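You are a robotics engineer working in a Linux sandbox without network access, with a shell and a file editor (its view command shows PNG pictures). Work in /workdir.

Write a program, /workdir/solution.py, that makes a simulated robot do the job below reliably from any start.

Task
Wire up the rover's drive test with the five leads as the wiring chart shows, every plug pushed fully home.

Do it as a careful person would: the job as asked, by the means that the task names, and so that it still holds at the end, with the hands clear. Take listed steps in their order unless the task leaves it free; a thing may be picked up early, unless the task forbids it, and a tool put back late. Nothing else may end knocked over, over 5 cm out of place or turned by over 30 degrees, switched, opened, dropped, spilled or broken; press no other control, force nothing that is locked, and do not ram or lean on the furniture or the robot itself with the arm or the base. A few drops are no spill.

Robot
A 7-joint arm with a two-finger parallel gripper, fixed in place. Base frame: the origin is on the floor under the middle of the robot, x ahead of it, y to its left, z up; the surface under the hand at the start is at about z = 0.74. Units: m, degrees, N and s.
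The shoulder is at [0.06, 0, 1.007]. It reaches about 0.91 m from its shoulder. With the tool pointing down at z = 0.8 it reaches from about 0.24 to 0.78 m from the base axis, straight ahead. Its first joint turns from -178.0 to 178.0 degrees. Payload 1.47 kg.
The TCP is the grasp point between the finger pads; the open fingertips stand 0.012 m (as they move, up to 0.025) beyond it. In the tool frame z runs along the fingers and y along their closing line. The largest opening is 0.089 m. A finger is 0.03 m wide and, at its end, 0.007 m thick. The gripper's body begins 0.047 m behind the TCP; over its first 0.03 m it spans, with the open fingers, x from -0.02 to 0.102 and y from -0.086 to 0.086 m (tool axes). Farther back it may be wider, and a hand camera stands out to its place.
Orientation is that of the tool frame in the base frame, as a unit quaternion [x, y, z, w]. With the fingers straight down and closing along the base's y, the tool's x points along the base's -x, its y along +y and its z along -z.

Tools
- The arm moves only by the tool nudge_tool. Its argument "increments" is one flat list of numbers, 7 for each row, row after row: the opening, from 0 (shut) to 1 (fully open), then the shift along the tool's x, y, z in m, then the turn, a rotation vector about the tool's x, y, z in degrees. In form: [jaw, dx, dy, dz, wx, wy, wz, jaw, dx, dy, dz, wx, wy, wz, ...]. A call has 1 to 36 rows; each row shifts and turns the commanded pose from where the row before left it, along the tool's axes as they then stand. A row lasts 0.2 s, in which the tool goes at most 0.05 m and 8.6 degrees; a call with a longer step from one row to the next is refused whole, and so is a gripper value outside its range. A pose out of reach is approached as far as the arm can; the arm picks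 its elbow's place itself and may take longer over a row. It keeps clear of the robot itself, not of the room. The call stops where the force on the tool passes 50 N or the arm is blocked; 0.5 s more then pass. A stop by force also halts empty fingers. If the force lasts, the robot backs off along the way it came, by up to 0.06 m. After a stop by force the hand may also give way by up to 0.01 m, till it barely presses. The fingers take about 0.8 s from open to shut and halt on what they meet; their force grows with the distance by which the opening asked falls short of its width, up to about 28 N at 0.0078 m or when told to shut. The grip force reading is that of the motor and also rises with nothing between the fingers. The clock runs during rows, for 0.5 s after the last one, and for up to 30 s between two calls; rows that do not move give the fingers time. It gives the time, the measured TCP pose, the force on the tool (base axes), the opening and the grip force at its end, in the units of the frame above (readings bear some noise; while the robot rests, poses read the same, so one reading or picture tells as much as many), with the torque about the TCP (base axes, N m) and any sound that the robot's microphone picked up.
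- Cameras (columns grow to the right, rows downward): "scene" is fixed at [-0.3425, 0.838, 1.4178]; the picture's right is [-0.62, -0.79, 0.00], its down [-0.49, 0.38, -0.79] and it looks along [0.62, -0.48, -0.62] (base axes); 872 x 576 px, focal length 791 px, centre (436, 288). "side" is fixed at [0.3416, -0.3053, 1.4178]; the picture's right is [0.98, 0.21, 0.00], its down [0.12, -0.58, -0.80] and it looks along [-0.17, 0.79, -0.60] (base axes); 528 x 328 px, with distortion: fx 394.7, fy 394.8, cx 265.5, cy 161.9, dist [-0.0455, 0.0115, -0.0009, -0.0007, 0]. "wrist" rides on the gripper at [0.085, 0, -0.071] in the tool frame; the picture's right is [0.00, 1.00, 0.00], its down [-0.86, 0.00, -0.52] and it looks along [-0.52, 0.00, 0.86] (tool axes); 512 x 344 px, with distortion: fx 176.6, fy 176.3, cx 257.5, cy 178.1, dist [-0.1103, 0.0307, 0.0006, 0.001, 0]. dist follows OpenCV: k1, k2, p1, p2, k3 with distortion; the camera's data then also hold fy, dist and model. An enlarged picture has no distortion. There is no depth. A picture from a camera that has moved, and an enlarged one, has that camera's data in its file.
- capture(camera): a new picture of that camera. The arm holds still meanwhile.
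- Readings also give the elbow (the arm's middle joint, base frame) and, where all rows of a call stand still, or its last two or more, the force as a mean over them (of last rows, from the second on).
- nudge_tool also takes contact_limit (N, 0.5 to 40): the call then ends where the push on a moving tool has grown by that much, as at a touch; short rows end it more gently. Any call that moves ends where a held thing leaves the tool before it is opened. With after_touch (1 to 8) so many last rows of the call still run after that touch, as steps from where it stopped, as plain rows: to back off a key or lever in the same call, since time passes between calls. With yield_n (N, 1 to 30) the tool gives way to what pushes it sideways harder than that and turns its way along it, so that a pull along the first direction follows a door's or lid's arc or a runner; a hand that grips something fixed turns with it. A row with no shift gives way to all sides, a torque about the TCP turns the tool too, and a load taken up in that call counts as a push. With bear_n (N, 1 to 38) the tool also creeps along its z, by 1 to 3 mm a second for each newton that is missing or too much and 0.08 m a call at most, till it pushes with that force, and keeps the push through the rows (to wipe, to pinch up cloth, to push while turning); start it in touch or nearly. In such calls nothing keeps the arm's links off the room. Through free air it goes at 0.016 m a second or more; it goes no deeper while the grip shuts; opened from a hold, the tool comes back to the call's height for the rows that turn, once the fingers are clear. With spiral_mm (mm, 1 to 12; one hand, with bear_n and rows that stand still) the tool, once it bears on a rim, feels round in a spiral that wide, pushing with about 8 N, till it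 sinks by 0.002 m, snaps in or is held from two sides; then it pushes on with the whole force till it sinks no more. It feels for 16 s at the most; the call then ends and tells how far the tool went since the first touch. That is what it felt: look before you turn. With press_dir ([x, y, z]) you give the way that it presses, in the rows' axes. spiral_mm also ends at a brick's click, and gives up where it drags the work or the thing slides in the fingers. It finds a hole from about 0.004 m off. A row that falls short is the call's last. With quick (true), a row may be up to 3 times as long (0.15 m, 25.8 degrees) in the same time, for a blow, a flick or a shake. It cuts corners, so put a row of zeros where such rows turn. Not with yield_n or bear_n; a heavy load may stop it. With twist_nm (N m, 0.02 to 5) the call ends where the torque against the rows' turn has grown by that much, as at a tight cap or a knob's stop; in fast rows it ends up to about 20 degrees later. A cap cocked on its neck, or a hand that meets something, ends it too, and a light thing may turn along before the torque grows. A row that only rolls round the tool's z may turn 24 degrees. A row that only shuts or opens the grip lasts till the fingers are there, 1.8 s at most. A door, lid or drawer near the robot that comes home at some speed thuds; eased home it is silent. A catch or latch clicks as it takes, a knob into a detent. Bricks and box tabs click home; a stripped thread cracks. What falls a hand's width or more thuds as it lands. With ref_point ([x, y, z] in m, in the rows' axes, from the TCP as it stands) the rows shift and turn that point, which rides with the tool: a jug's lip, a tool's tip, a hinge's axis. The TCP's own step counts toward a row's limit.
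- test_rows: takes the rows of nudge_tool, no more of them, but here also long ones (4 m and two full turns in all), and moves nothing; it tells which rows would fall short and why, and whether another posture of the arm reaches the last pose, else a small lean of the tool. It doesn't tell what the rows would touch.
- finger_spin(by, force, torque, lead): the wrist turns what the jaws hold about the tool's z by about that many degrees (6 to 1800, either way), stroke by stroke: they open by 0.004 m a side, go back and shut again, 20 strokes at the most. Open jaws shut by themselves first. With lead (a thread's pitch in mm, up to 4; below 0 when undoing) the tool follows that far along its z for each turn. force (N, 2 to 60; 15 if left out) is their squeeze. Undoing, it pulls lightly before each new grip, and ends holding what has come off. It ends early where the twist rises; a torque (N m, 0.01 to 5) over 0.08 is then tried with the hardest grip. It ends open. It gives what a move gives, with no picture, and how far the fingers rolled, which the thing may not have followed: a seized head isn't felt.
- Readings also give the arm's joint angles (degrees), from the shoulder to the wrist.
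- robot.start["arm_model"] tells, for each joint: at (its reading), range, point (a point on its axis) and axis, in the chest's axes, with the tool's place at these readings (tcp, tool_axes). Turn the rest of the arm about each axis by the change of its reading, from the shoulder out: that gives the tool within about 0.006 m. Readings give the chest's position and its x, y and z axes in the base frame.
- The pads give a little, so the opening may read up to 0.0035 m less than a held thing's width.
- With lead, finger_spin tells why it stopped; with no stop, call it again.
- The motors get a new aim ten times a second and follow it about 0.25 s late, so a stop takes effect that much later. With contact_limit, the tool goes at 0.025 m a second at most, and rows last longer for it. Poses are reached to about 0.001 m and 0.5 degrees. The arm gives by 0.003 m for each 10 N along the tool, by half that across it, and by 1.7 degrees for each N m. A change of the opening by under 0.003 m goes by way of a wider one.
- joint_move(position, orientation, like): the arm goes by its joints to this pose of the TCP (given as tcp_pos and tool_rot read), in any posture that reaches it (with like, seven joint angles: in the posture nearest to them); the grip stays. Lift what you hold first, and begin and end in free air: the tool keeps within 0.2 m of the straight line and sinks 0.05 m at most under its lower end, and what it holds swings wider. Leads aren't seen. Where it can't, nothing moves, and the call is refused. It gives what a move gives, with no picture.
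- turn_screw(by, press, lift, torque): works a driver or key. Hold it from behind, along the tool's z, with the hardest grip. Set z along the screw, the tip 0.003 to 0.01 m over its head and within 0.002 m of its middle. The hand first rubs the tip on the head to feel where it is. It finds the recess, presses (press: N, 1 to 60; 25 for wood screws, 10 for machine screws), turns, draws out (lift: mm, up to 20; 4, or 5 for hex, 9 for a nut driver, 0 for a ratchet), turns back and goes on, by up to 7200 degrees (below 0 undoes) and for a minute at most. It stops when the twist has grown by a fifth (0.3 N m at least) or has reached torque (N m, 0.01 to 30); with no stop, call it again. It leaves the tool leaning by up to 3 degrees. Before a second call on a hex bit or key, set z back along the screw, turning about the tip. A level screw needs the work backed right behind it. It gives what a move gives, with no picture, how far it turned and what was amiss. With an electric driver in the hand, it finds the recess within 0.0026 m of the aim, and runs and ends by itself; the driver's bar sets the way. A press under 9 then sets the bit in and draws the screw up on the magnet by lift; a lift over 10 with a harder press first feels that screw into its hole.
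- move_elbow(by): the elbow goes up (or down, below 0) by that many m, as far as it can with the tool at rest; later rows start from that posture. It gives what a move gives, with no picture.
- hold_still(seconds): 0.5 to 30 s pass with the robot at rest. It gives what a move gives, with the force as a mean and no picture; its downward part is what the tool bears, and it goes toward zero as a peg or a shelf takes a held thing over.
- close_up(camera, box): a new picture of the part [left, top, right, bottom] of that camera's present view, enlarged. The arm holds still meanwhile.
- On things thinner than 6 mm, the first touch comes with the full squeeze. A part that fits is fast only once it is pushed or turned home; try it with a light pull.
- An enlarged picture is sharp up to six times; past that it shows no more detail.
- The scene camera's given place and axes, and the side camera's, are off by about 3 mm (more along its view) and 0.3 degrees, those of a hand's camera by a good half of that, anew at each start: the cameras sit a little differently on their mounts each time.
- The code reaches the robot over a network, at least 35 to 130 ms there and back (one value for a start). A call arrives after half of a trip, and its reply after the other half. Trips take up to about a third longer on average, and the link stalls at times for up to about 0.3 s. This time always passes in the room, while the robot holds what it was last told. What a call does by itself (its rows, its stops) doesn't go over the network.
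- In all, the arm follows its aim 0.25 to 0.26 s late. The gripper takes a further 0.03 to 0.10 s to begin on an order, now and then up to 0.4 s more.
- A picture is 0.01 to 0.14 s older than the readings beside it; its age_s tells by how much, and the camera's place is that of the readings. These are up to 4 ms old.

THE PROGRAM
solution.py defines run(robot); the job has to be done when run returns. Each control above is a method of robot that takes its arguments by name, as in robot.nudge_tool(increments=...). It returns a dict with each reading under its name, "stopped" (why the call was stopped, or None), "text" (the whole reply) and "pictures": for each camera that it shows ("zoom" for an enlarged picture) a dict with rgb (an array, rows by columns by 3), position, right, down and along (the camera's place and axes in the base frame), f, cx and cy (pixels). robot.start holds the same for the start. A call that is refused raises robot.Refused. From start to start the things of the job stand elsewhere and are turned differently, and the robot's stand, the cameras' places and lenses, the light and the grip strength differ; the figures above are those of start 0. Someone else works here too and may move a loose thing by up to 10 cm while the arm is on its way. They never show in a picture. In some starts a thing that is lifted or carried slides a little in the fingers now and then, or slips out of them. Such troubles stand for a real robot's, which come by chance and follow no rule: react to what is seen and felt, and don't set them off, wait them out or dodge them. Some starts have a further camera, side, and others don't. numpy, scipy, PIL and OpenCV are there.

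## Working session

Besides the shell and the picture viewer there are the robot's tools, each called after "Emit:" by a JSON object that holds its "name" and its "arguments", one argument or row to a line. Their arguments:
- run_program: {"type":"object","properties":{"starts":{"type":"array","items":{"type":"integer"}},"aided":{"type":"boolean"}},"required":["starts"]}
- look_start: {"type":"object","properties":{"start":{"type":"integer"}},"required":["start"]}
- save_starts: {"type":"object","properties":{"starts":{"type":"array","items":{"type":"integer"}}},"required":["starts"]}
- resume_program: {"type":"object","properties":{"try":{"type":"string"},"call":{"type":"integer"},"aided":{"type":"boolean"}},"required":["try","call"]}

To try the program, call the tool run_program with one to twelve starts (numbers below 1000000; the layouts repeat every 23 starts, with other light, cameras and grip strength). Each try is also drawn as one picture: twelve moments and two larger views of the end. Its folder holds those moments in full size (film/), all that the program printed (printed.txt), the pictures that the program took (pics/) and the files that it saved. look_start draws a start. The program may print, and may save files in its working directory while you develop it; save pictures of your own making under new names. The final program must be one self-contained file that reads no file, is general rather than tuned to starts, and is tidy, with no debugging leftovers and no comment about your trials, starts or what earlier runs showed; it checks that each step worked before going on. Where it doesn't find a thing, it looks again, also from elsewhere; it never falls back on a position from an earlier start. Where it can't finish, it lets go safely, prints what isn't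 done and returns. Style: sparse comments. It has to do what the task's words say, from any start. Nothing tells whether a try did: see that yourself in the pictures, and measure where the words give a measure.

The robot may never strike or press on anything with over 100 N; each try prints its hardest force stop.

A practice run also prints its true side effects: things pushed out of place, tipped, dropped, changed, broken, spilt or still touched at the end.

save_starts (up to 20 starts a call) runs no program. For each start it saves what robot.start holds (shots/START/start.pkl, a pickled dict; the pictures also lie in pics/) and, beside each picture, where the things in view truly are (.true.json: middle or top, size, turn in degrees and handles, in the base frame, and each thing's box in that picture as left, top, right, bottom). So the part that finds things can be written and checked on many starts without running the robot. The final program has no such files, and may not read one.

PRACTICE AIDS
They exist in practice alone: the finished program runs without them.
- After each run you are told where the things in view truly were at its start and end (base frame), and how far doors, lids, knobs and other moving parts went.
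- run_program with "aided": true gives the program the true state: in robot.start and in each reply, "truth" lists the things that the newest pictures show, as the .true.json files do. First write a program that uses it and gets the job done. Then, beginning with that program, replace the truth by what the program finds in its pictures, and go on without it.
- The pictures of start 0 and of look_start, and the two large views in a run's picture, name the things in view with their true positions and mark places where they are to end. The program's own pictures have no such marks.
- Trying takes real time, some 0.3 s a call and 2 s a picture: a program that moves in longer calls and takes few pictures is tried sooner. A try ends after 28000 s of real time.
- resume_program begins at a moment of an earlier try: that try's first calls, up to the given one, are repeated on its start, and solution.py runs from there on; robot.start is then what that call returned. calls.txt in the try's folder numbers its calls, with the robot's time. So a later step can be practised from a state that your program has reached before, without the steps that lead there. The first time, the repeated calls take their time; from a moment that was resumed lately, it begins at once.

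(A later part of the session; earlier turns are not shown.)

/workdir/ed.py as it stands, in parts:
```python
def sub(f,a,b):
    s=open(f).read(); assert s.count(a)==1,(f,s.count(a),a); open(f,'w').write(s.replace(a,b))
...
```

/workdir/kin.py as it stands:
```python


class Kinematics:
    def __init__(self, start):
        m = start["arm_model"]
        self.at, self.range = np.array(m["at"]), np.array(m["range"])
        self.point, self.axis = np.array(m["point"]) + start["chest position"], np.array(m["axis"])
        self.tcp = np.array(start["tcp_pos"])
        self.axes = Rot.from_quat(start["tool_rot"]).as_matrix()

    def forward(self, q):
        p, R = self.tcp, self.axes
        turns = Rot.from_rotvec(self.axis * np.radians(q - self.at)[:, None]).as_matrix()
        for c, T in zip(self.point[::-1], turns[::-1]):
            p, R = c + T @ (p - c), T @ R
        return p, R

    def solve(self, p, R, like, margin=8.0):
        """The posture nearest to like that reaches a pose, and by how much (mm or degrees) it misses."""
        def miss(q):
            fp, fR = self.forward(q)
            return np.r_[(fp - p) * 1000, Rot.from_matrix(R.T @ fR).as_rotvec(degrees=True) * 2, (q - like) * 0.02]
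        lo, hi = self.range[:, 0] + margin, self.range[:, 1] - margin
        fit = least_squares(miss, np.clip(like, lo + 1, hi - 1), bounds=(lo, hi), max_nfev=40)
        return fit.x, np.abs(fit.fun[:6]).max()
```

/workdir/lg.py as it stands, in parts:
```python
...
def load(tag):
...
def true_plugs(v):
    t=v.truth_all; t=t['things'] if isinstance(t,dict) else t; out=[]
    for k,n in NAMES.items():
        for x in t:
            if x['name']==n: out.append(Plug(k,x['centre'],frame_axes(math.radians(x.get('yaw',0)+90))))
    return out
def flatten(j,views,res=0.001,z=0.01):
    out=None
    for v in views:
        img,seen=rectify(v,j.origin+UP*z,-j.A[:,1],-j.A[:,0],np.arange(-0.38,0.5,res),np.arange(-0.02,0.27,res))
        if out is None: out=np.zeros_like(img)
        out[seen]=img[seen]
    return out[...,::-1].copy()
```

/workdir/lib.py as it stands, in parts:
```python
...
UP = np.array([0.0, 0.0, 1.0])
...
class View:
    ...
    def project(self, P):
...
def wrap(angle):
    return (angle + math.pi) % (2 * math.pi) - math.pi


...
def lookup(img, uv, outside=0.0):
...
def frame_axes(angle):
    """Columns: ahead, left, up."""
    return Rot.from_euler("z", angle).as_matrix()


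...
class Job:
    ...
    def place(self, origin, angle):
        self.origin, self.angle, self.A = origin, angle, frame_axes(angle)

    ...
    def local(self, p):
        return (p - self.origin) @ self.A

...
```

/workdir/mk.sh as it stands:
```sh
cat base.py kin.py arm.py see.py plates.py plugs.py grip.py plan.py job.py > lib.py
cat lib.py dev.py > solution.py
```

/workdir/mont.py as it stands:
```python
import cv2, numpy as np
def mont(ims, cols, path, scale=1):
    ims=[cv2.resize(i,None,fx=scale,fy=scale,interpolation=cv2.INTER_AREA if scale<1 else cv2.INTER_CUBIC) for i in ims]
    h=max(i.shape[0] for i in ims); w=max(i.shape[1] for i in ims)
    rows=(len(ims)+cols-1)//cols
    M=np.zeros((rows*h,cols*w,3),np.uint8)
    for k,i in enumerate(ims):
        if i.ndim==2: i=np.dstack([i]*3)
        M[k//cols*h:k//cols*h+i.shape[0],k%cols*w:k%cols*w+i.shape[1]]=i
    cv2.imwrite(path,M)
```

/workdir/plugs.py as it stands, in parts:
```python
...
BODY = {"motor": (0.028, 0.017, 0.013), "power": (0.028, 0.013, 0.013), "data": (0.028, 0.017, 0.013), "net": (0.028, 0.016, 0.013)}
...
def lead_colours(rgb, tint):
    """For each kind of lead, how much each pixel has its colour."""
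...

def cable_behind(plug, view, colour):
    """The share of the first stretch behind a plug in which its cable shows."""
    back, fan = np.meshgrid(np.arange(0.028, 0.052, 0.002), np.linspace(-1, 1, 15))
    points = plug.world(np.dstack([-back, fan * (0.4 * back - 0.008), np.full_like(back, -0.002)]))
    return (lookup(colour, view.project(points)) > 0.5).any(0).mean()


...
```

```bash
cd /workdir && cat dev.py brief.sh flat.py pics.py ed.py lg.py t2.py t7.py; ls
```

```text
import pickle, traceback, sys, io
BUF = io.StringIO()
np.set_printoptions(suppress=True, linewidth=220, precision=1)
LOG = {"views": []}
NAMES = {"motor": "yellow motor plug", "power": "red power plug", "data": "white data plug", "net": "blue network plug"}


class Proxy:
    def __init__(self, robot):
        self._r, self.start, self.Refused, self.n, self.truth, self.heard, self.verbose = robot, robot.start, robot.Refused, 0, None, [], False

    def __getattr__(self, name):
        f = getattr(self._r, name)
        def call(**k):
            try:
                r = f(**k)
            except self.Refused as e:
                print("    refused", name, str(e)[:100]); raise
            self.n += 1
            if r.get("truth") is not None: self.truth = r["truth"]
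            if r.get("heard"): self.heard.append(r["heard"])
            if "spiral_mm" in k: print("    SPIRAL", r["text"][:420].replace("\n", " "))
            if r.get("stopped") or r.get("heard"): print("    #%d" % self.n, name, str(r.get("stopped"))[:60], r.get("heard"), r.get("contact_force"))
            return r
        return call


def true_plug(j, kind, p):
    t = j.robot.truth
    if not t: return None
    t = t["things"] if isinstance(t, dict) else t
    c = [x for x in t if x["name"] == NAMES[kind]]
    return min(c, key=lambda x: np.linalg.norm(x["centre"] - p)) if c else None


def versus(j, plug):
    t = true_plug(j, plug.kind, plug.p)
    if t is None: return ""
    mid = plug.world([(TIP[plug.kind][0] - 0.010) / 2, 0, 0])
    return "true-est %s yaw %.0f tilt %s z %s" % ((t["centre"] - mid) @ frame_axes(plug.heading) * 1000, (t.get("yaw", 0) + 90 - math.degrees(plug.heading) + 90) % 180 - 90, t.get("tilt"), t.get("foot_top_z"))


def hook(name, after):
    old = getattr(Job, name)
    def new(self, *a, **k):
        r = old(self, *a, **k)
        after(self, r, *a)
        return r
    setattr(Job, name, new)


def desc(j, p):
    return "%s %s y%.0f p%.0f r%.0f s%.2f" % (p.kind, j.local(p.p) * 1000, math.degrees(wrap(p.heading - j.angle)), *np.degrees(np.arcsin(p.R[2, :2])), p.score)


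def now(j):
    return Plug(j.held.kind, j.arm.p + j.arm.R @ j.held.p, j.arm.R @ j.held.R)


def on_hand(j, v):
    LOG["views"][-1]["held"] = (j.held.kind, j.held.p, j.held.R); LOG["views"][-1]["truth"] = true_plug(j, j.held.kind, now(j).p)
    print("   hand #%d" % j.robot.n, "gap %.1f" % (j.arm.last["finger_gap"] * 1000), "F", j.arm.last["contact_force"] @ j.A, "q", j.arm.q[[2, 3, 6]], versus(j, now(j)))


hook("survey", lambda j, r: (LOG.update(origin=j.origin, angle=j.angle, tint=j.tint, seats=[s.p for s in j.seats]), print("survey", j.origin * 1000, math.degrees(j.angle), j.arm.lens_error * 1000)))
hook("overview", lambda j, r: print("#%d t%.0f over" % (j.robot.n, j.arm.last["clock"]), " ".join("%d:(%.0f,%.0f,%.0f,%.2f)" % (s, *j.local(p.p)[:2] * 1000, math.degrees(wrap(p.heading - j.angle)), p.score) for s, p in r.items())))
hook("choose", lambda j, r, loose: print(" ->", r[0], SOCKETS[r[0]][0], "aside " + desc(j, r[1]) if r[1] else ""))
hook("ready_for", lambda j, r, *a: print("   lean", r, "side", j.side))
hook("take", lambda j, r, *a: print("   closed #%d gap %.1f" % (j.robot.n, j.arm.last["finger_gap"] * 1000), j.arm.q[[2, 3, 6]]))
hook("inspect", lambda j, r, *a: print("   insp #%d" % j.robot.n, desc(j, r[0]), versus(j, r[0]), *(lambda g: ("gap %.1f" % (g.gap * 1000), "off", (g.p - Grip(g.plug, a[1]).p) @ frame_axes(g.plug.heading) * 1000, "SWEEP %s" % (g.sweep[1] @ frame_axes(g.plug.heading) * 1000) if g.sweep else "", "DRAW %.0f" % (g.draw * 1000) if g.draw else "") if g else ["NOGRIP"])(r[1])))
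hook("grip_on_cable", lambda j, g, *a: print("   CABLE #%d" % j.robot.n, desc(j, g.plug), g.front))
hook("free_spot", lambda j, p, *a: print("   FREE", desc(j, p)))
OFFSETS = []
_push = Job.push


def push(self, socket):
    if OFFSETS:
        o = np.array([0, *OFFSETS.pop(0)]) * 0.001
        print("   OFFSET", o * 1000)
        self.arm.settle(self.arm.p + self.A @ o, self.arm.R)
    on_hand(self, self.arm.close_up(self.arm.p + self.held.world(SIGNS * [0.032, 0.015, 0.01]) @ self.arm.R.T))
    return _push(self, socket)


Job.push = push

hook("shortfall", lambda j, r, s: print("   short #%d" % j.robot.n, (now(j).p - j.seats[s].p) @ j.A * 1000, "F", j.arm.last["contact_force"] @ j.A) if LOG.get("sn") != j.robot.n and not LOG.update(sn=j.robot.n) else None)
hook("plug_at", lambda j, f, s: print("   seat %d #%d" % (s, j.robot.n), *(((f.p - j.seats[s].p) @ j.A * 1000, "s%.2f" % f.score) if f else ["NONE"]), versus(j, j.seats[s])))
_close = Arm.close_up


def close_up(self, points):
    v = _close(self, points)
    LOG["views"].append(dict({k: x for k, x in vars(v).items() if k != "rgb"}, n=self.robot.n, truth_all=self.robot.truth))
    return v


Arm.close_up = close_up
_run = run


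def run(robot):
    OUT, sys.stdout = sys.stdout, BUF
    try:
        _run(Proxy(robot))
    except Exception:
        traceback.print_exc(file=sys.stdout)
    pickle.dump(LOG, open("log.pkl", "wb"))
    sys.stdout = OUT
    open("dev.txt", "w").write(BUF.getvalue())
    print("\n".join(l[:100] for l in BUF.getvalue().splitlines() if l and l[0] not in " #s")[-400:])

# compact view of a run's log
python3 - "$@" <<'PY'
import sys,glob,re
for tag in sys.argv[1:]:
    d=sorted(glob.glob('/workdir/runs/*'+tag))[-1]; out=''
    for l in open(d+'/dev.txt'):
        l=l.rstrip()
        if l.startswith('#'): n=l.split()[0]
        elif l.startswith(' -> '):
            w=l.split(); out+=' | '+n+' '+w[1]+('P' if 'aside' in l else '')
        elif 'SWEEP' in l or 'DRAW' in l: out+=' '+('SWEEP' if 'SWEEP' in l else '')+('DRAW' if 'DRAW' in l else '')
        elif ' pop ' in l or 'thud' in l: out+=' POP' if ' pop ' in l else ' THUD'
        elif 'CABLE' in l or 'SPIRAL' in l or 'FREE' in l: out+=' '+l.split()[0]
        elif 'refused' in l: out+=' ref'
        elif 'NONE' in l: out+=' NONE'+l.split()[1]
        elif l.startswith('   hand'):
            m=re.search(r'true-est \[([^\]]*)\] yaw (\S+) tilt (\S+)',l)
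            if m:
                e=[float(x) for x in m[1].split()]
                if max(abs(e[0])/1.6,abs(e[1]),abs(e[2]))>1.3 or abs(float(m[3])-90)>3: out+=' ERR%s,%s'%(e,m[3])
        elif l and l[0] not in ' s': out+=' <'+l.split(': ')[-1][:46]+'>'
    print(tag,out,'\n')
PY
# flattened overviews of a run: flat.py TAG [first last]
from lg import *
import re
tag=sys.argv[1]; j,V=load(tag); d=sorted(glob.glob('runs/*'+tag))[-1]
L=open(d+'/dev.txt').read().splitlines(); ks=sorted(V); ims=[]
a,b=(int(sys.argv[2]),int(sys.argv[3])) if len(sys.argv)>3 else (0,9999)
for i,l in enumerate(L):
    if l.startswith('#') and ' over' in l:
        n=int(l.split()[0][1:])
        if not a<=n<=b: continue
        k=ks.index(n); vs=[V[x] for x in ks[k-2:k+1]]
        if ks[k-2]!=n-2: vs=[V[x] for x in ks[max(k-6,0):k+1] if x>n-20][::-1]
        im=flatten(j,vs,0.0016); nx=L[i+1] if i+1<len(L) else ''
        m=re.search(r'\[\s*(\S+)\s+(\S+)',nx)
        if m: cv2.circle(im,(int((0.38-float(m[2])/1000)/.0016),int((0.02-float(m[1])/1000)/.0016)),5,(255,0,255),1)
        cv2.putText(im,'#%d %s'%(n,(nx.split()+['',''])[1]+('P' if 'aside' in nx else '')),(3,170),0,.6,(0,0,0),2); ims.append(im)
mont(ims,3,'v/a.png',1)
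import sys,glob,cv2,os
from mont import mont
d=glob.glob('runs/*'+sys.argv[1])[-1] if not os.path.isdir(sys.argv[1]) else sys.argv[1]
d=sorted(glob.glob('runs/*'+sys.argv[1]))[-1]
fs=sorted(glob.glob(d+'/pics/*_zoom.png'),key=lambda f:int(os.path.basename(f).split('_')[0]))
import pickle
L=pickle.load(open(d+'/log.pkl','rb'))['views']
assert len(L)==len(fs),(len(L),len(fs))
ims=[]
for spec in sys.argv[2].split(','):
    a,b=(spec.split('-')*2)[:2] if '-' not in spec else spec.split('-')
    for f,v in zip(fs,L):
        if int(a)<=v['n']<=int(b):
            i=cv2.imread(f)[::-1,::-1].copy(); cv2.putText(i,str(v['n']),(5,25),0,.8,(0,0,255),2); ims.append(i)
mont(ims,int(sys.argv[3]) if len(sys.argv)>3 else 4,'v/a.png',float(sys.argv[4]) if len(sys.argv)>4 else .75)
def sub(f,a,b):
    s=open(f).read(); assert s.count(a)==1,(f,s.count(a),a); open(f,'w').write(s.replace(a,b))
def cut(f,a,b,new=''):
    s=open(f).read(); i=s.index(a); j=s.index(b,i) if b else len(s); open(f,'w').write(s[:i]+new+s[j:])
from lib import *
import pickle,glob,os,sys
from mont import mont
np.set_printoptions(suppress=True,linewidth=200,precision=1)
NAMES = {"motor": "yellow motor plug", "power": "red power plug", "data": "white data plug", "net": "blue network plug"}
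def load(tag):
    d=sorted(glob.glob('/workdir/runs/*'+tag))[-1]
    L=pickle.load(open(d+'/log.pkl','rb'))
    fs=sorted(glob.glob(d+'/pics/*_zoom.png'),key=lambda f:int(os.path.basename(f).split('_')[0]))
    V={}
    for f,p in zip(fs,L['views']):
        v=View.__new__(View); v.__dict__.update(p); v.rgb=cv2.imread(f)[...,::-1].copy(); V[p['n']]=v
    j=Job.__new__(Job); j.place(L['origin'],L['angle']); j.tint=L['tint']; j.seats=[Plug(k,p,j.A) for (_,k),p in zip(SOCKETS,L['seats'])]; j.seated=set(); j.trouble={}
    return j,V
def true_plugs(v):
    t=v.truth_all; t=t['things'] if isinstance(t,dict) else t; out=[]
    for k,n in NAMES.items():
        for x in t:
            if x['name']==n: out.append(Plug(k,x['centre'],frame_axes(math.radians(x.get('yaw',0)+90))))
    return out
def flatten(j,views,res=0.001,z=0.01):
    out=None
    for v in views:
        img,seen=rectify(v,j.origin+UP*z,-j.A[:,1],-j.A[:,0],np.arange(-0.38,0.5,res),np.arange(-0.02,0.27,res))
        if out is None: out=np.zeros_like(img)
        out[seen]=img[seen]
    return out[...,::-1].copy()
from lg import *
import json,time
LEFTS=np.array([293,202,154,72,26,-20,-66,-146,-192,-238,-322,-412])*.001
ORI={6:(.4855,.4195),2:(.4504,.5264)}
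def setup(s):
    d=pickle.load(open(f'shots/{s}/start.pkl','rb'))
    sc,o,a=locate_row([View(d['pictures'][c]) for c in ('scene','wrist')])
    j=Job.__new__(Job); j.place(o,math.radians(45))
    T={}
    for f in glob.glob(f'shots/{s}/pics/*.true.json'):
        for x in json.load(open(f))['things']: T[x['name'],tuple(x['centre'])]=x
    v=View.__new__(View); v.truth_all=list(T.values())
    return j.origin,[(p.kind,p.p,p.R) for p in true_plugs(v)]
if not os.path.exists('lay.pkl'): pickle.dump([setup(s) for s in range(23)],open('lay.pkl','wb'))
for s,(o,P) in enumerate(pickle.load(open('lay.pkl','rb'))):
    j=Job.__new__(Job); j.place(o,math.radians(45)); j.seated=set()
    j.seats=[Plug(k,j.at(-.014,l,.032),j.A) for (_,k),l in zip(SOCKETS,LEFTS)]
    loose=j.assign([Plug(*p) for p in P])
    if len(loose)<10: print(s,'missing'); continue
    leads={p:Lead([loose[x] for x in p],[False,False],False) for p in CHART}
    def awkward(plug,socket):
        t=[math.degrees(wrap(math.atan2(p.p[1],p.p[0]-.06)-p.heading)) for p in (plug,j.seats[socket])]
        yaw=abs(wrap(plug.heading-j.angle)); ahead=j.local(plug.p)[0]
        return 0.6*ramp(min(-min(t),max(t)),10,25)+0.3*ramp(yaw,0.7,1.6)+3*ramp(ahead+0.025+0.04*math.sin(min(yaw,1.57)),-0.01,0.005)
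    def spots(plug,other):
        a,l,_=j.local(plug.p)
        S=[Plug(plug.kind,j.at(x,l+y,.0065),j.A) for x in (-.06,-.095,-.13,-.17) for y in np.arange(-.12,.121,.03)]
        return [p for p in S if 0.06<np.linalg.norm(p.p-other.p)<0.22]
    t=time.time(); log=[]
    c0=Planner(leads,j.seats,awkward,{}); c0=c0.order(c0.stages)[0]
    while not all(all(l.seated) for l in leads.values()) and len(log)<14:
        cost,sock,pose=Planner(leads,j.seats,awkward,{}).next_move(spots)
        pair=[p for p in CHART if sock in p][0]; end=pair.index(sock)
        h=sum(l.hinders(leads[pair].plugs[end],[0,1] if p!=pair else [1-end]) for p,l in leads.items())
        log.append(f"{sock}{'' if pose is None else 'P'}"+(f"({h:.1f})" if h>.15 else ''))
        leads[pair]=leads[pair].moved(end,pose or j.seats[sock],pose is None)
    print(s,'%.2f'%c0,' '.join(log),'%.1fs'%(time.time()-t))
from lg import *
import types
def mkjob(tag,s):
    j,V=load(tag); d=pickle.load(open(f'shots/{s%23}/start.pkl','rb'))
    j.arm=Arm(types.SimpleNamespace(start=d)); j.side=-1; return j,V
if __name__=='__main__':
  j,V=mkjob('013_start3',3)
  print(j.local(j.arm.kin.point[0]), j.arm.kin.range)
  for p in (Plug('motor',j.at(-.069,.11,.0065),frame_axes(j.angle+math.radians(11))),j.seats[0]):
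    for lean in (8,16,24):
        g=Grip(p,lean); print(lean,'d %.0f r %.2f'%(math.degrees(wrap(j.arm.bearing(g.p)-p.heading)),np.linalg.norm(g.p[:2]-[.06,0])),[j.arm.posture(g.p,g.R,s) for s in (-1,1)])
  for r in (.35,.45,.55,.65,.72):
    for lean in (8,16,24):
      p=np.array([.06+r,0,.775])
      print(r,lean,[d for d in range(-60,30,2) if j.arm.reaches(p,tool_axes(math.radians(-d),lean),-1)][:1])
arm.py
base.py
brief.sh
dbg.py
dev.py
dims.py
ed.py
exp.py
flat.py
grip.py
job.py
job_old.py
kin.py
lay.pkl
lg.py
lib.py
mk.sh
mont.py
ns.py
pics
pics.py
plan.py
plates.py
plugs.py
rod.py
runs
see.py
shots
showpk.py
solution.py
start0
t1.py
t2.py
t3.py
t4.py
t5.py
t6.py
t7.py
t8.py
tb.py
topall.py
v
```

```bash
cd /workdir && ls shots/4 shots/4/pics runs; python3 - <<'E'
import json,glob
for f in glob.glob('shots/4/pics/*scene.true.json'):
    d=json.load(open(f))
    print({k:v for k,v in d.items() if k!='things'})
    for x in d['things']: print(x)
E
sh brief.sh 014_start2 014_start3 014_start9 014_start4
```

```text
runs:
003_start0
004_start0
005_start9
006_start0
006_start13
006_start16
006_start22
007_start0
007_start20
007_start23
008_start6
009_start6
010_start6
011_start2
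011_start6
012_start0
012_start1
012_start2
012_start3
013_start0
013_start1
013_start2
013_start3
014_start2
014_start3
014_start4
014_start9

shots/4:
pics
start.pkl

shots/4/pics:
000_scene.json
000_scene.png
000_scene.true.json
000_side.json
000_side.png
000_side.true.json
000_wrist.json
000_wrist.png
000_wrist.true.json
{'time_s': 0.0}
{'name': 'yellow motor lead', 'centre': [0.105, 0.547, 0.743], 'corners': [[0.118, 0.492, 0.742], [0.174, 0.609, 0.746], [0.089, 0.638, 0.746], [0.058, 0.505, 0.742]], 'top_z': 0.746, 'box': [250, 315, 343, 355]}
{'name': 'yellow motor plug', 'centre': [0.096, 0.659, 0.746], 'size': [0.017, 0.013, 0.048], 'yaw': -19.0, 'tilt': 90, 'foot_top_z': [0.74, 0.753], 'box': [286, 305, 304, 318]}
{'name': 'yellow motor plug', 'centre': [0.181, 0.63, 0.746], 'size': [0.017, 0.013, 0.048], 'yaw': -19.0, 'tilt': 90, 'foot_top_z': [0.74, 0.753], 'box': [340, 310, 357, 323]}
{'name': 'red power lead', 'centre': [0.175, 0.444, 0.743], 'corners': [[0.158, 0.39, 0.742], [0.269, 0.474, 0.746], [0.197, 0.528, 0.746], [0.113, 0.425, 0.742]], 'top_z': 0.746, 'box': [285, 338, 407, 382]}
{'name': 'red power plug', 'centre': [0.212, 0.543, 0.746], 'size': [0.013, 0.013, 0.048], 'yaw': -46.0, 'tilt': 90, 'foot_top_z': [0.74, 0.753], 'box': [353, 328, 380, 342]}
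{'name': 'red power plug', 'centre': [0.285, 0.488, 0.746], 'size': [0.013, 0.013, 0.048], 'yaw': -50.0, 'tilt': 90, 'foot_top_z': [0.74, 0.753], 'box': [405, 340, 433, 355]}
{'name': 'white data lead', 'centre': [0.18, 0.437, 0.745], 'corners': [[0.271, 0.429, 0.746], [0.237, 0.513, 0.746], [0.118, 0.443, 0.747], [0.148, 0.39, 0.746]], 'top_z': 0.747, 'box': [287, 341, 409, 382]}
{'name': 'white data plug', 'centre': [0.256, 0.523, 0.746], 'size': [0.017, 0.013, 0.047], 'yaw': -62.0, 'tilt': 90, 'foot_top_z': [0.74, 0.753], 'box': [382, 332, 414, 346]}
{'name': 'white data plug', 'centre': [0.29, 0.438, 0.746], 'size': [0.017, 0.013, 0.047], 'yaw': -64.0, 'tilt': 90, 'foot_top_z': [0.74, 0.753], 'box': [408, 353, 442, 368]}
{'name': 'blue network lead', 'centre': [0.268, 0.336, 0.743], 'corners': [[0.36, 0.321, 0.746], [0.329, 0.405, 0.746], [0.206, 0.346, 0.742], [0.234, 0.291, 0.742]], 'top_z': 0.746, 'box': [353, 368, 488, 418]}
{'name': 'blue network plug', 'centre': [0.351, 0.413, 0.746], 'size': [0.016, 0.013, 0.051], 'yaw': -70.0, 'tilt': 90, 'foot_top_z': [0.74, 0.753], 'box': [455, 359, 493, 375]}
{'name': 'blue network plug', 'centre': [0.382, 0.329, 0.746], 'size': [0.016, 0.013, 0.051], 'yaw': -70.0, 'tilt': 90, 'foot_top_z': [0.74, 0.753], 'box': [487, 385, 528, 403]}
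{'name': 'yellow motor lead', 'centre': [0.414, 0.09, 0.741], 'corners': [[0.403, 0.035, 0.737], [0.502, 0.118, 0.746], [0.437, 0.18, 0.746], [0.354, 0.071, 0.736]], 'top_z': 0.746, 'box': [516, 454, 675, 559]}
{'name': 'yellow motor plug', 'centre': [0.452, 0.195, 0.746], 'size': [0.017, 0.013, 0.048], 'yaw': -43.0, 'tilt': 90, 'foot_top_z': [0.74, 0.753], 'box': [582, 434, 612, 459]}
{'name': 'yellow motor plug', 'centre': [0.517, 0.134, 0.746], 'size': [0.017, 0.013, 0.048], 'yaw': -43.0, 'tilt': 90, 'foot_top_z': [0.74, 0.753], 'box': [669, 463, 699, 490]}
014_start2  | #34 0 SPIRAL | #74 6P | #102 3 | #141 4 | #180 1 | #218 9 | #254 10P CABLE FREE | #285 10 | #323 11 | #358 6 SWEEP ERR[-3.7, 0.1, 0.0],90 | #394 8 | #433 5 DRAW <All ten plugs are home.> 

014_start3  | #34 3P | #64 4P | #89 1P | #115 11 | #167 4 SPIRAL | #218 9 ERR[0.2, -0.3, -0.4],94 SPIRAL | #260 8 SPIRAL | #312 5 | #361 6 CABLE FREE | #395 0P | #431 3 | #476 0 | #525 1 | #570 10P SWEEP | #596 6P | #623 6 ERR[-0.6, 0.0, 0.6],86 | #660 10 SWEEP ERR[-1.2, -0.9, 1.6],93 SPIRAL <All ten plugs are home.> 

014_start9  | #39 3 SPIRAL | #74 11P | #102 1 | #146 0P | #174 0 | #210 10 SPIRAL | #255 9 | #293 8 CABLE FREE | #329 4 | #367 6 | #406 5 | #446 8 | #482 11 <All ten plugs are home.> 

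014_start4  | #44 8P CABLE FREE | #75 1P | #102 0 SPIRAL | #143 9 SPIRAL | #187 8P | #215 11P | #243 1P | #269 8P | #308 10P | #336 3 | #377 8P | #404 1P | #429 11P THUD | #457 10P THUD | #490 6P THUD | #519 1 SPIRAL | #564 10P | #601 8P | #640 11P | #675 11 | #711 8P <there is no room for the fingers> | #736 5P | #771 5P | #809 5P <CONTROLLER POWER, CONTROLLER DATA, COMPUTER DA> 
```

```bash
cd /workdir && cat topall.py; python3 - <<'E'
import json,glob
for s in range(23):
    T={}
    for f in sorted(glob.glob(f'shots/{s}/pics/*.true.json')):
        for x in json.load(open(f))['things']:
            if 'lead' in x['name']: T[x['name'],tuple(x['centre'])]=x
    import numpy as np
    L=sorted(T.values(),key=lambda x:-(x['centre'][1]-x['centre'][0]))
    print(s,' '.join('%s %d/%d'%(x['name'].split()[0],x['centre'][2]*1000-740,x['top_z']*1000-740) for x in L))
E
python3 flat.py 014_start4 0 460
```

```text
from lib import *
from mont import mont
import pickle,json
ims=[]
for s in range(23):
    d=pickle.load(open(f'shots/{s}/start.pkl','rb'))
    V=[View(d['pictures'][c]) for c in ('scene','wrist')]
    sc,o,a=locate_row(V)
    A=frame_axes(math.radians(45))
    img,seen=rectify(V[0],o+UP*0.003,-A[:,1],-A[:,0],np.arange(-0.42,0.52,0.0015),np.arange(-0.04,0.33,0.0015))
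    img=img[...,::-1].copy(); cv2.putText(img,str(s),(5,20),0,.7,(0,0,255),2)
    ims.append(img)
    print(s,o.round(3),round(math.degrees(a),1),((np.array([0.06,0,.74])-o)@A).round(3))
mont(ims[:12],3,'v/a.png'); mont(ims[12:],3,'v/b.png')
0 yellow -1/7 red 3/6 white 4/7 blue 3/6 yellow 3/6
1 yellow 3/6 red 3/6 white 4/7 blue 3/6 yellow 3/6
2 yellow 3/6 red 3/6 white 4/7 blue 3/6 yellow 3/6
3 yellow -1/6 red 6/12 white 3/6 blue 3/6 yellow 3/6
4 yellow 3/6 red 3/6 white 5/7 blue 3/6 yellow 1/6
5 yellow 3/6 red 3/6 white 4/8 blue 2/6 yellow 3/6
6 yellow 3/6 red 3/6 white 3/6 blue 3/6 yellow 3/6
7 yellow 4/6 red 4/8 white 3/6 blue 2/6 yellow 3/6
8 yellow 3/6 red 3/6 white 4/8 blue 4/7 yellow 3/6
9 yellow 3/6 red 3/6 white 3/6 blue 2/7 yellow 3/6
10 yellow 4/7 red 3/6 white 3/6 blue 3/6 yellow 4/7
11 yellow 3/6 red 4/6 white 3/6 blue 3/6 yellow 3/6
12 yellow 3/6 red 3/6 white 4/8 blue 3/6 yellow 3/6
13 yellow 3/6 red 4/7 white 4/8 blue 1/8 yellow 3/6
14 yellow 4/7 red 3/6 white 4/7 blue 3/6 yellow 3/6
15 yellow 2/6 red 3/6 white 4/7 blue 4/7 yellow 3/6
16 red 3/6 yellow 4/7 white 4/7 blue 3/6 yellow 3/6
17 yellow 3/8 red 3/6 white 3/6 blue 3/6 yellow 3/6
18 yellow 3/6 red 3/6 white 3/6 blue 3/6 yellow 2/8
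19 yellow 3/6 red 3/6 white 3/7 blue 4/6 yellow 3/6
20 yellow 3/6 red 3/6 white 4/7 blue 3/8 yellow 3/6
21 yellow 2/6 red 3/6 white 3/6 blue 2/6 yellow 3/6
22 yellow 3/6 white 3/6 red 4/7 blue 4/8 yellow 4/8
```

View /workdir/v/a.png

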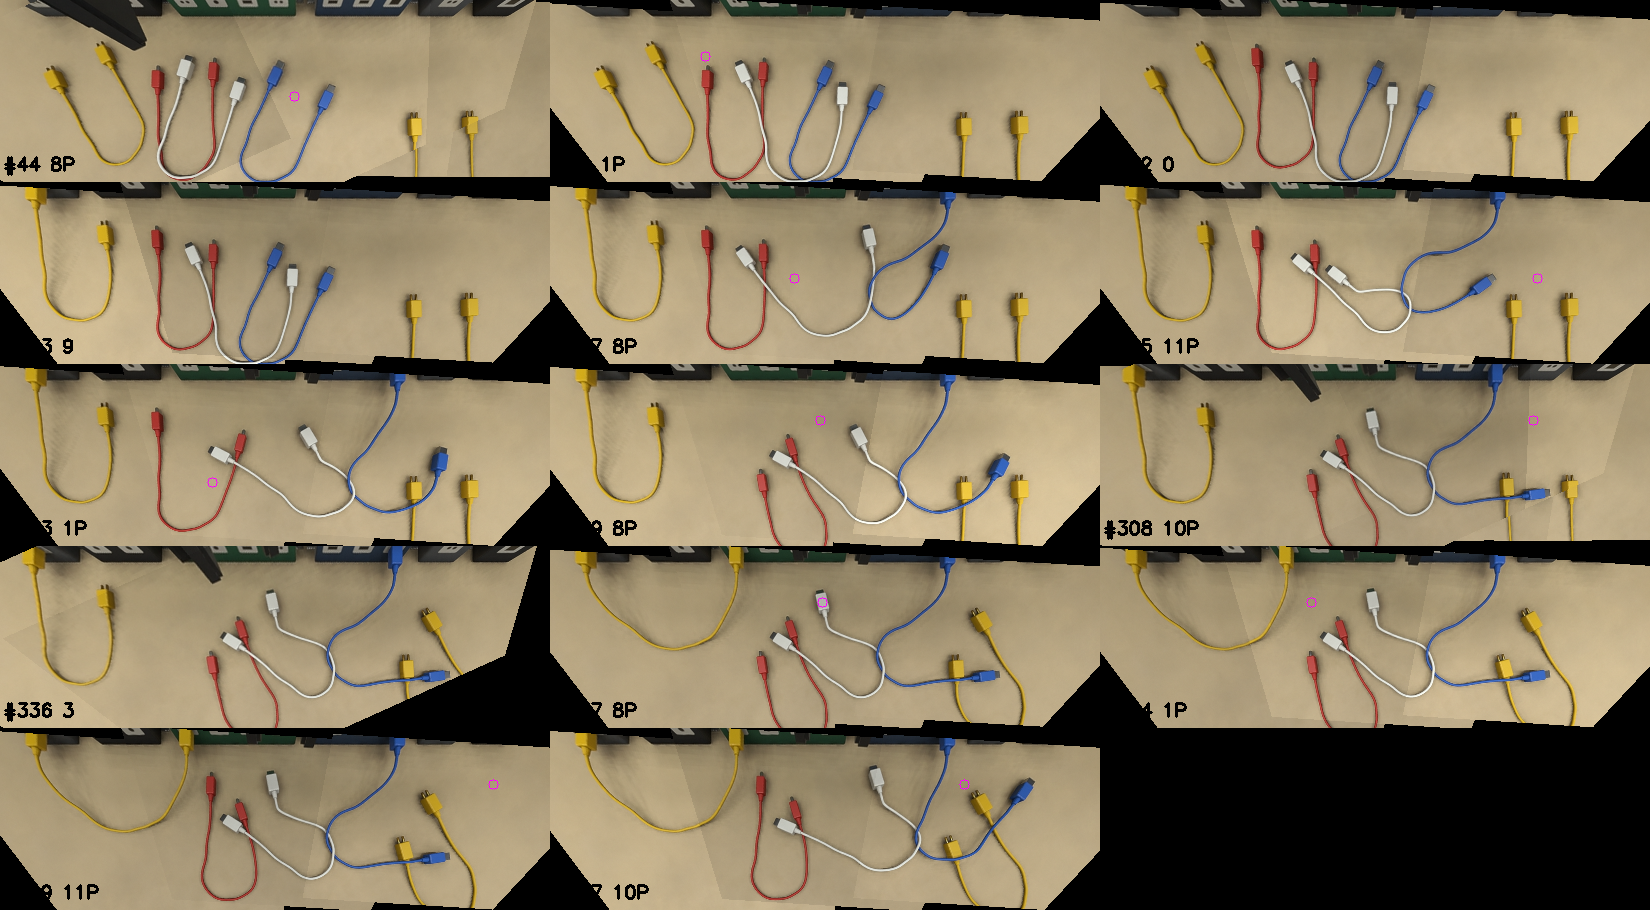

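```bash
cd /workdir && awk '/^#429/,/^#564/' runs/014_start4/dev.txt | cut -c1-230; sed -n '470,492p' runs/014_start4/calls.txt | cut -c1-200; python3 pics.py 014_start4 465-490 4 0.75
```

```text
#429 t651 over 6:(-175,-269,11,0.70) 10:(-99,-312,27,0.82) 1:(-70,46,3,0.79) 4:(-114,-5,19,0.90) 5:(-130,10,51,0.85) 8:(-66,-55,11,0.89) 11:(-188,-320,-85,0.78)
 -> 11 SCANNER NET aside net [ -70.  -410.3    6.5] y-11 p0 r0 s0.00
   lean 8 side -1
   insp #438 net [-187.4 -315.8    8.6] y-82 p-8 r0 s1.00 true-est [-0.4  0.2 -0.4] yaw -0 tilt 82 z [0.738, 0.758] gap 26.0 off [0. 0. 0.]  
   closed #446 gap 16.2 [  -0.6  136.1 -116.3]
    #449 nudge_tool stopped in row 9: the force on the tool changed by as much a None [-1.0, 0.0, 0.2]
    #452 nudge_tool None thud [-0.3, -0.3, -0.4]
#457 t694 over 6:(-175,-266,19,0.71) 10:(-99,-313,27,0.82) 1:(-70,46,3,0.79) 4:(-112,-12,19,0.87) 5:(-135,4,67,0.86) 8:(-58,-141,19,0.81) 11:(-79,-379,-37,0.74)
 -> 10 RIGHT motor aside motor [ -70.  -282.6    6.5] y-6 p0 r0 s0.00
   lean 8 side 1
   insp #468 motor [ -99.9 -312.5    6.5] y30 p0 r0 s1.00 true-est [ 0.5 -0.4 -0.5] yaw 0 tilt 90 z [0.74, 0.753] gap 27.0 off [0. 0. 0.]  
   closed #475 gap 17.1 [  4.1 122.2 121.6]
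    #487 joint_move the held thing left the tool; the commanded pose is now the  thud [0.0, -0.1, 0.0]
#490 t749 over 6:(-236,158,155,0.82) 10:(-126,-70,-125,0.79) 1:(-71,43,-5,0.81) 4:(-111,-12,19,0.85) 5:(-135,3,67,0.88) 8:(-47,-139,-5,0.89) 11:(-118,-369,-45,0.76)
 -> 6 CONTROLLER B aside motor [-170.   127.8    6.5] y13 p0 r0 s0.00
   lean 8 side 1
   insp #501 motor [-235.1  157.3    6.5] y155 p-0 r0 s0.99 true-est [-1.3 -0.2  0.5] yaw 0 tilt 90 z [0.74, 0.753] gap 27.0 off [0. 0. 0.]  
   closed #509 gap 17.2 [  2.9 124.2  54.5]
    #515 joint_move None thud [0.3, 0.8, -0.6]
#519 t805 over 6:(-158,-57,155,0.74) 10:(-141,-94,-173,0.77) 1:(-97,40,-13,0.79) 4:(-110,-15,11,0.82) 5:(-135,4,67,0.86) 8:(-47,-138,-5,0.88) 11:(-118,-368,-45,0.76)
 -> 1 BATTERY OUT 
   lean 8 side -1
   insp #530 power [-97.1  41.6   6.5] y-11 p0 r0 s1.00 true-est [ 0.6 -0.5 -0.5] yaw 0 tilt 90 z [0.74, 0.753] gap 23.0 off [0. 0. 0.]  
   closed #538 gap 13.4 [  -1.5  122.2 -139.8]
   OFFSET [0. 3. 1.]
   hand #551 gap 12.8 F [-0.6  0.1 -0.3] q [   2.5   84.5 -141.4] true-est [0.  0.1 0.1] yaw -0 tilt 90 z [0.765, 0.779]
   short #551 [-14.8   3.9  -0.1] F [-0.6  0.1 -0.3]
    #552 nudge_tool stopped in row 14: the force on the tool changed by as much  None [-0.9, -0.9, 0.2]
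    SPIRAL clock: 864.1 tcp_pos: [0.222, 0.6527, 0.7957] tool_rot: [-0.382, 0.923, 0.006, 0.041] contact_force: [-1.1, -0.6, 0.7] mean force: [-5.11, -7.38, 1.37] moment: [0.02, -0.01, 0.02] finger_gap: 0.0128 grasp_force: 28.2 jo
    #553 nudge_tool stopped in row 3: it sank and bears again, or is held from t snap [-1.1, -0.6, 0.7]
   short #553 [-0.1 -0.2  0.9] F [-1.2  0.4  0.7]
   seat 1 #559 [0.1 0.2 0. ] s1.00 true-est [-0.6 -0.2  1. ] yaw 0 tilt 87 z [0.765, 0.781]
#564 t874 over 6:(-156,-57,155,0.75) 10:(-142,-94,-173,0.75) 4:(-128,-47,-61,0.82) 5:(-129,6,59,0.86) 8:(-45,-140,-5,0.84) 11:(-119,-371,-53,0.76)
470 718.7 s nudge_tool
471 719.5 s nudge_tool
472 720.3 s nudge_tool
473 721.0 s nudge_tool
474 723.2 s nudge_tool
475 724.4 s nudge_tool
476 730.6 s nudge_tool
477 732.8 s nudge_tool
478 733.9 s nudge_tool
479 735.3 s nudge_tool
480 736.9 s nudge_tool
481 738.4 s joint_move
482 739.5 s hold_still
483 739.5 s close_up
484 739.9 s close_up
485 741.2 s close_up
486 744.3 s joint_move
487 747.7 s joint_move
488 748.8 s hold_still
489 748.9 s close_up
490 749.7 s close_up
491 757.1 s joint_move
492 764.4 s joint_move
```

View /workdir/v/a.png

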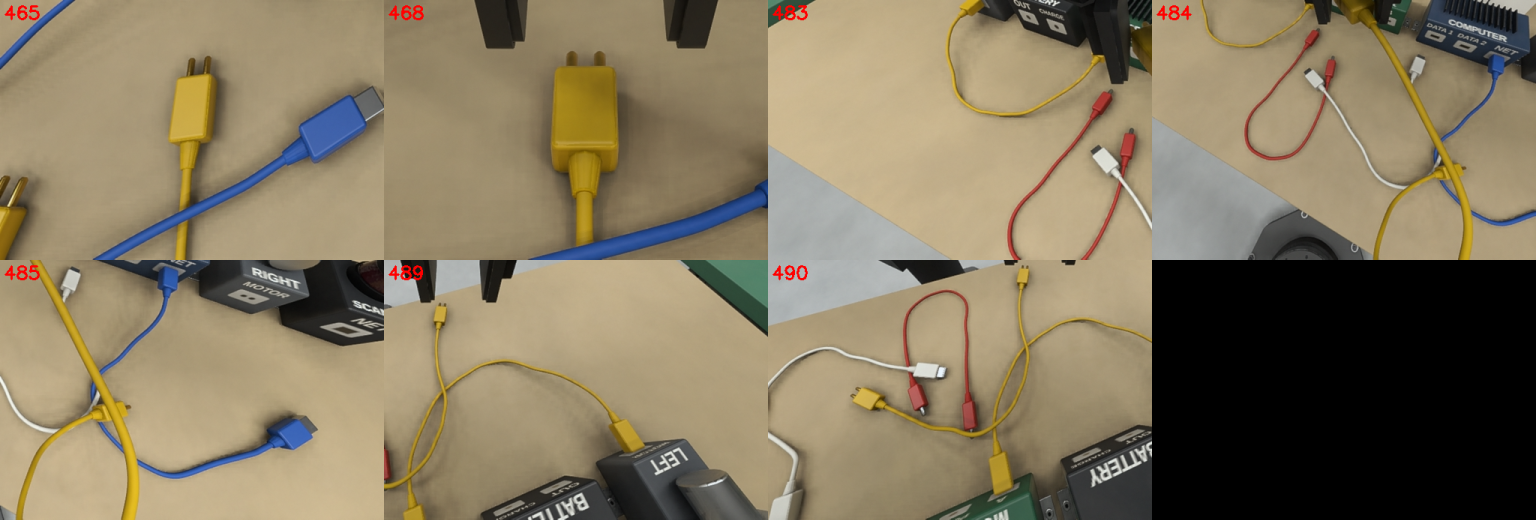

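```bash
cd /workdir && python3 pics.py 014_start4 483-484,512-519 3 1.1; ls runs/014_start4 runs/014_start4/film; sed -n '505,520p' runs/014_start4/calls.txt; python3 - <<'E'
from lg import *
j,V=load('014_start4')
for n in (483,484,489):
    v=V[n]; print(n,j.local(v.tool_p)*1000,math.degrees(wrap(math.atan2(-v.tool_R[0,1],v.tool_R[1,1])-j.angle)))
    for p in true_plugs(v):
        if p.kind=='motor': print('   ',(p.p-v.tool_p)@v.tool_R*1000)
    t=v.truth_all; t=t['things'] if isinstance(t,dict) else t
    print([x for x in t if x['name']=='yellow motor plug' and x['centre'][2]>0.8])
E
```

```text
runs/014_start4:
calls.txt
dev.txt
film
film.png
log.pkl
pics
printed.txt
solution.py

runs/014_start4/film:
00_0s.png
01_35s.png
02_95s.png
03_139s.png
04_198s.png
05_314s.png
06_430s.png
07_663s.png
08_776s.png
09_910s.png
10_1121s.png
11_1306s.png
505 781.6 s nudge_tool
506 782.4 s nudge_tool
507 783.2 s nudge_tool
508 785.6 s nudge_tool
509 786.7 s nudge_tool
510 794.5 s nudge_tool
511 796.7 s nudge_tool
512 797.9 s nudge_tool
513 799.2 s nudge_tool
514 800.8 s nudge_tool
515 803.6 s joint_move
516 804.7 s hold_still
517 804.8 s close_up
518 805.2 s close_up
519 805.7 s close_up
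520 808.2 s joint_move
483 [-130.1  -60.3  219.8] 24.219540799043916
    [-250.5  273.4  188.3]
    [-160.    72.1  188. ]
    [  98.1 -115.7  205.6]
    [-2.6 -0.2 21.8]
[{'name': 'yellow motor plug', 'centre': [0.331, 0.393, 0.938], 'size': [0.017, 0.013, 0.048], 'yaw': 7.0, 'tilt': 83, 'foot_top_z': [0.928, 0.947]}]
484 [-130.2  -60.4  219.8] 24.217287047460953
    [-250.5  273.4  188.3]
    [-160.1   72.2  188. ]
    [  98.1 -115.7  205.6]
    [-2.6 -0.2 21.8]
[{'name': 'yellow motor plug', 'centre': [0.331, 0.393, 0.938], 'size': [0.017, 0.013, 0.048], 'yaw': 7.0, 'tilt': 83, 'foot_top_z': [0.928, 0.947]}]
489 [-129.9  149.   219.9] 161.24189834565823
    [  63.8 -173.   187.6]
    [134.8  35.9 188. ]
    [ 72.7 204.8 214.3]
    [-101.    25.6  212.9]
[]
```

View /workdir/v/a.png

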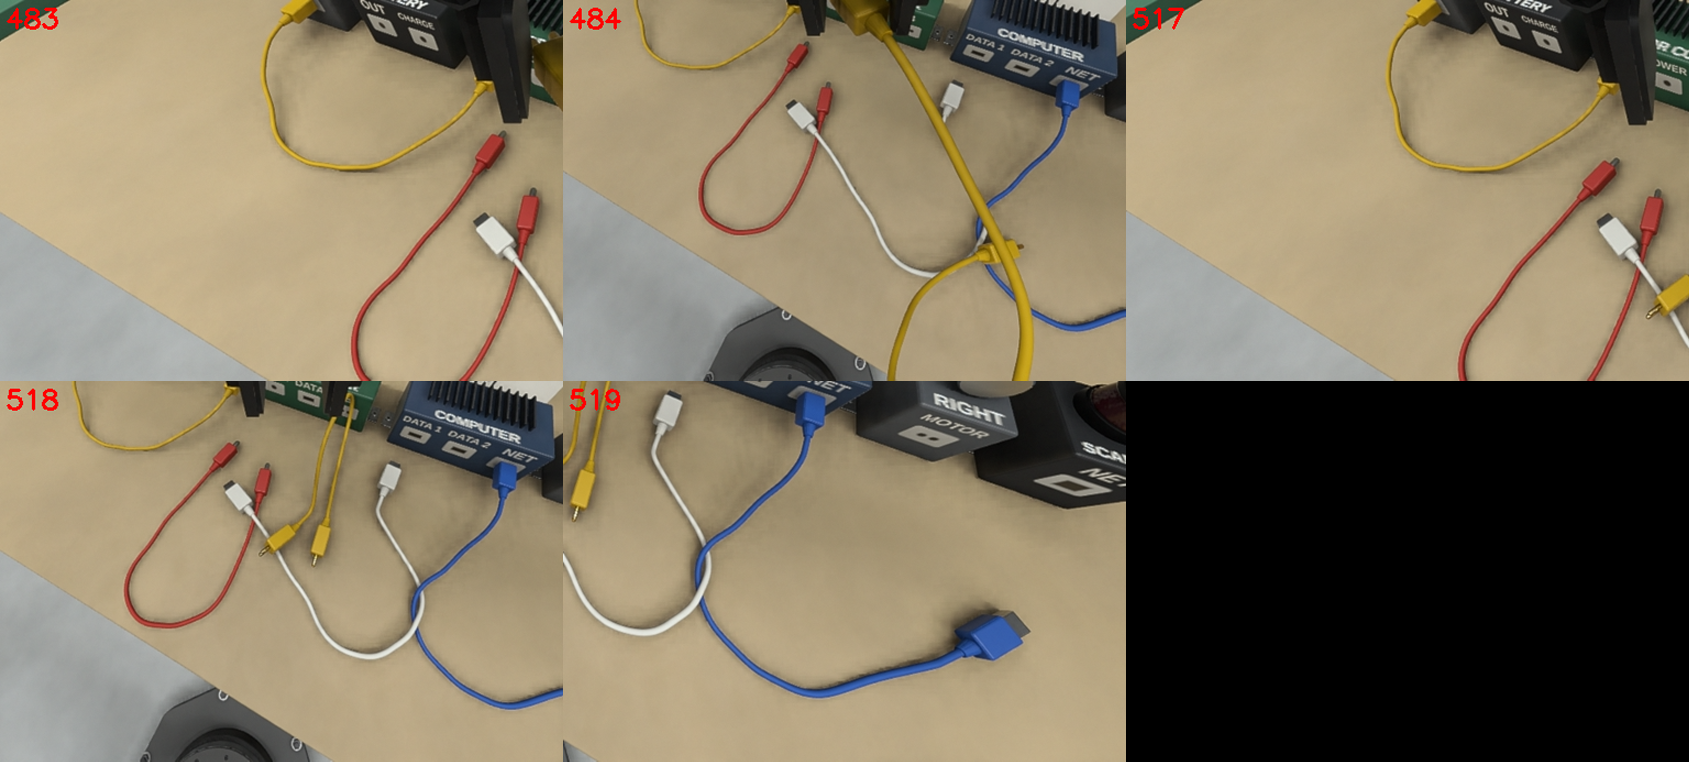

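```bash
cd /workdir && python3 - <<'E'
from ed import *
sub('plugs.py','def cable_behind(','''def overlaps(view, tint, origin, angle, left):
    """Where one lead lies across another: the upper kind, the lower kind and the place."""
    A, res = frame_axes(angle), 0.0007
    xs, ys = np.arange(-0.3, -0.035, res), np.arange(*left, res)
    uv = view.project(origin + UP * 0.004 + xs[None, :, None] * A[:, 0] + ys[:, None, None] * A[:, 1])
    masks, gaps = {}, {}
    for kind, colour in lead_colours(view.rgb, tint).items():
        mask = cv2.morphologyEx((lookup(colour, uv) > 0.5).astype(np.uint8), cv2.MORPH_OPEN, np.ones((3, 3)))
        masks[kind] = mask > cv2.dilate(cv2.morphologyEx(mask, cv2.MORPH_OPEN, np.ones((31, 31))), np.ones((31, 31)))
        gaps[kind] = cv2.morphologyEx(masks[kind].astype(np.uint8), cv2.MORPH_CLOSE, cv2.getStructuringElement(cv2.MORPH_ELLIPSE, (23, 23))) > 0
    found = []
    for upper, lower in itertools.permutations(BODY, 2):
        rows, cols = np.nonzero(masks[upper] & gaps[lower] & ~masks[lower])
        if len(rows) >= 8:
            found.append((upper, lower, origin + A @ [xs[cols].mean(), ys[rows].mean(), 0]))
    return found


def cable_behind(''')
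E
sh mk.sh; cat > t9.py <<'E'
from lg import *
ims=[]
for tag in sys.argv[1:]:
    j,V=load(tag); d=sorted(glob.glob('runs/*'+tag))[-1]
    L=open(d+'/dev.txt').read().splitlines(); ks=sorted(V)
    ns=[int(l.split()[0][1:]) for l in L if l.startswith('#') and ' over' in l]
    for n in ns[:1]+ns[2:9:3]:
        k=ks.index(n); vs=[V[x] for x in ks[k-2:k+1]]
        if ks[k-2]!=n-2:
            k=max(i for i in range(k) if ks[i-2]==ks[i]-2); vs=[V[x] for x in ks[k-2:k+1]]
        im=flatten(j,vs,0.0016); t=set()
        for v,left in zip(vs,(0.21,-0.06,-0.33)):
            for a,b,p in overlaps(v,j.tint,j.origin,j.angle,(left-.25,left+.25)):
                x,y,_=j.local(p); t.add(a+'>'+b); cv2.circle(im,(int((0.38-y)/.0016),int((0.02-x)/.0016)),5,(255,0,255),1)
        cv2.putText(im,' '.join(sorted(t)),(3,175),0,.5,(0,0,0),1); ims.append(im)
mont(ims,3,'v/a.png',1)
E
python3 t9.py 013_start0 013_start1 014_start2 014_start3 014_start4 014_start9
```

```text
(no output)
```

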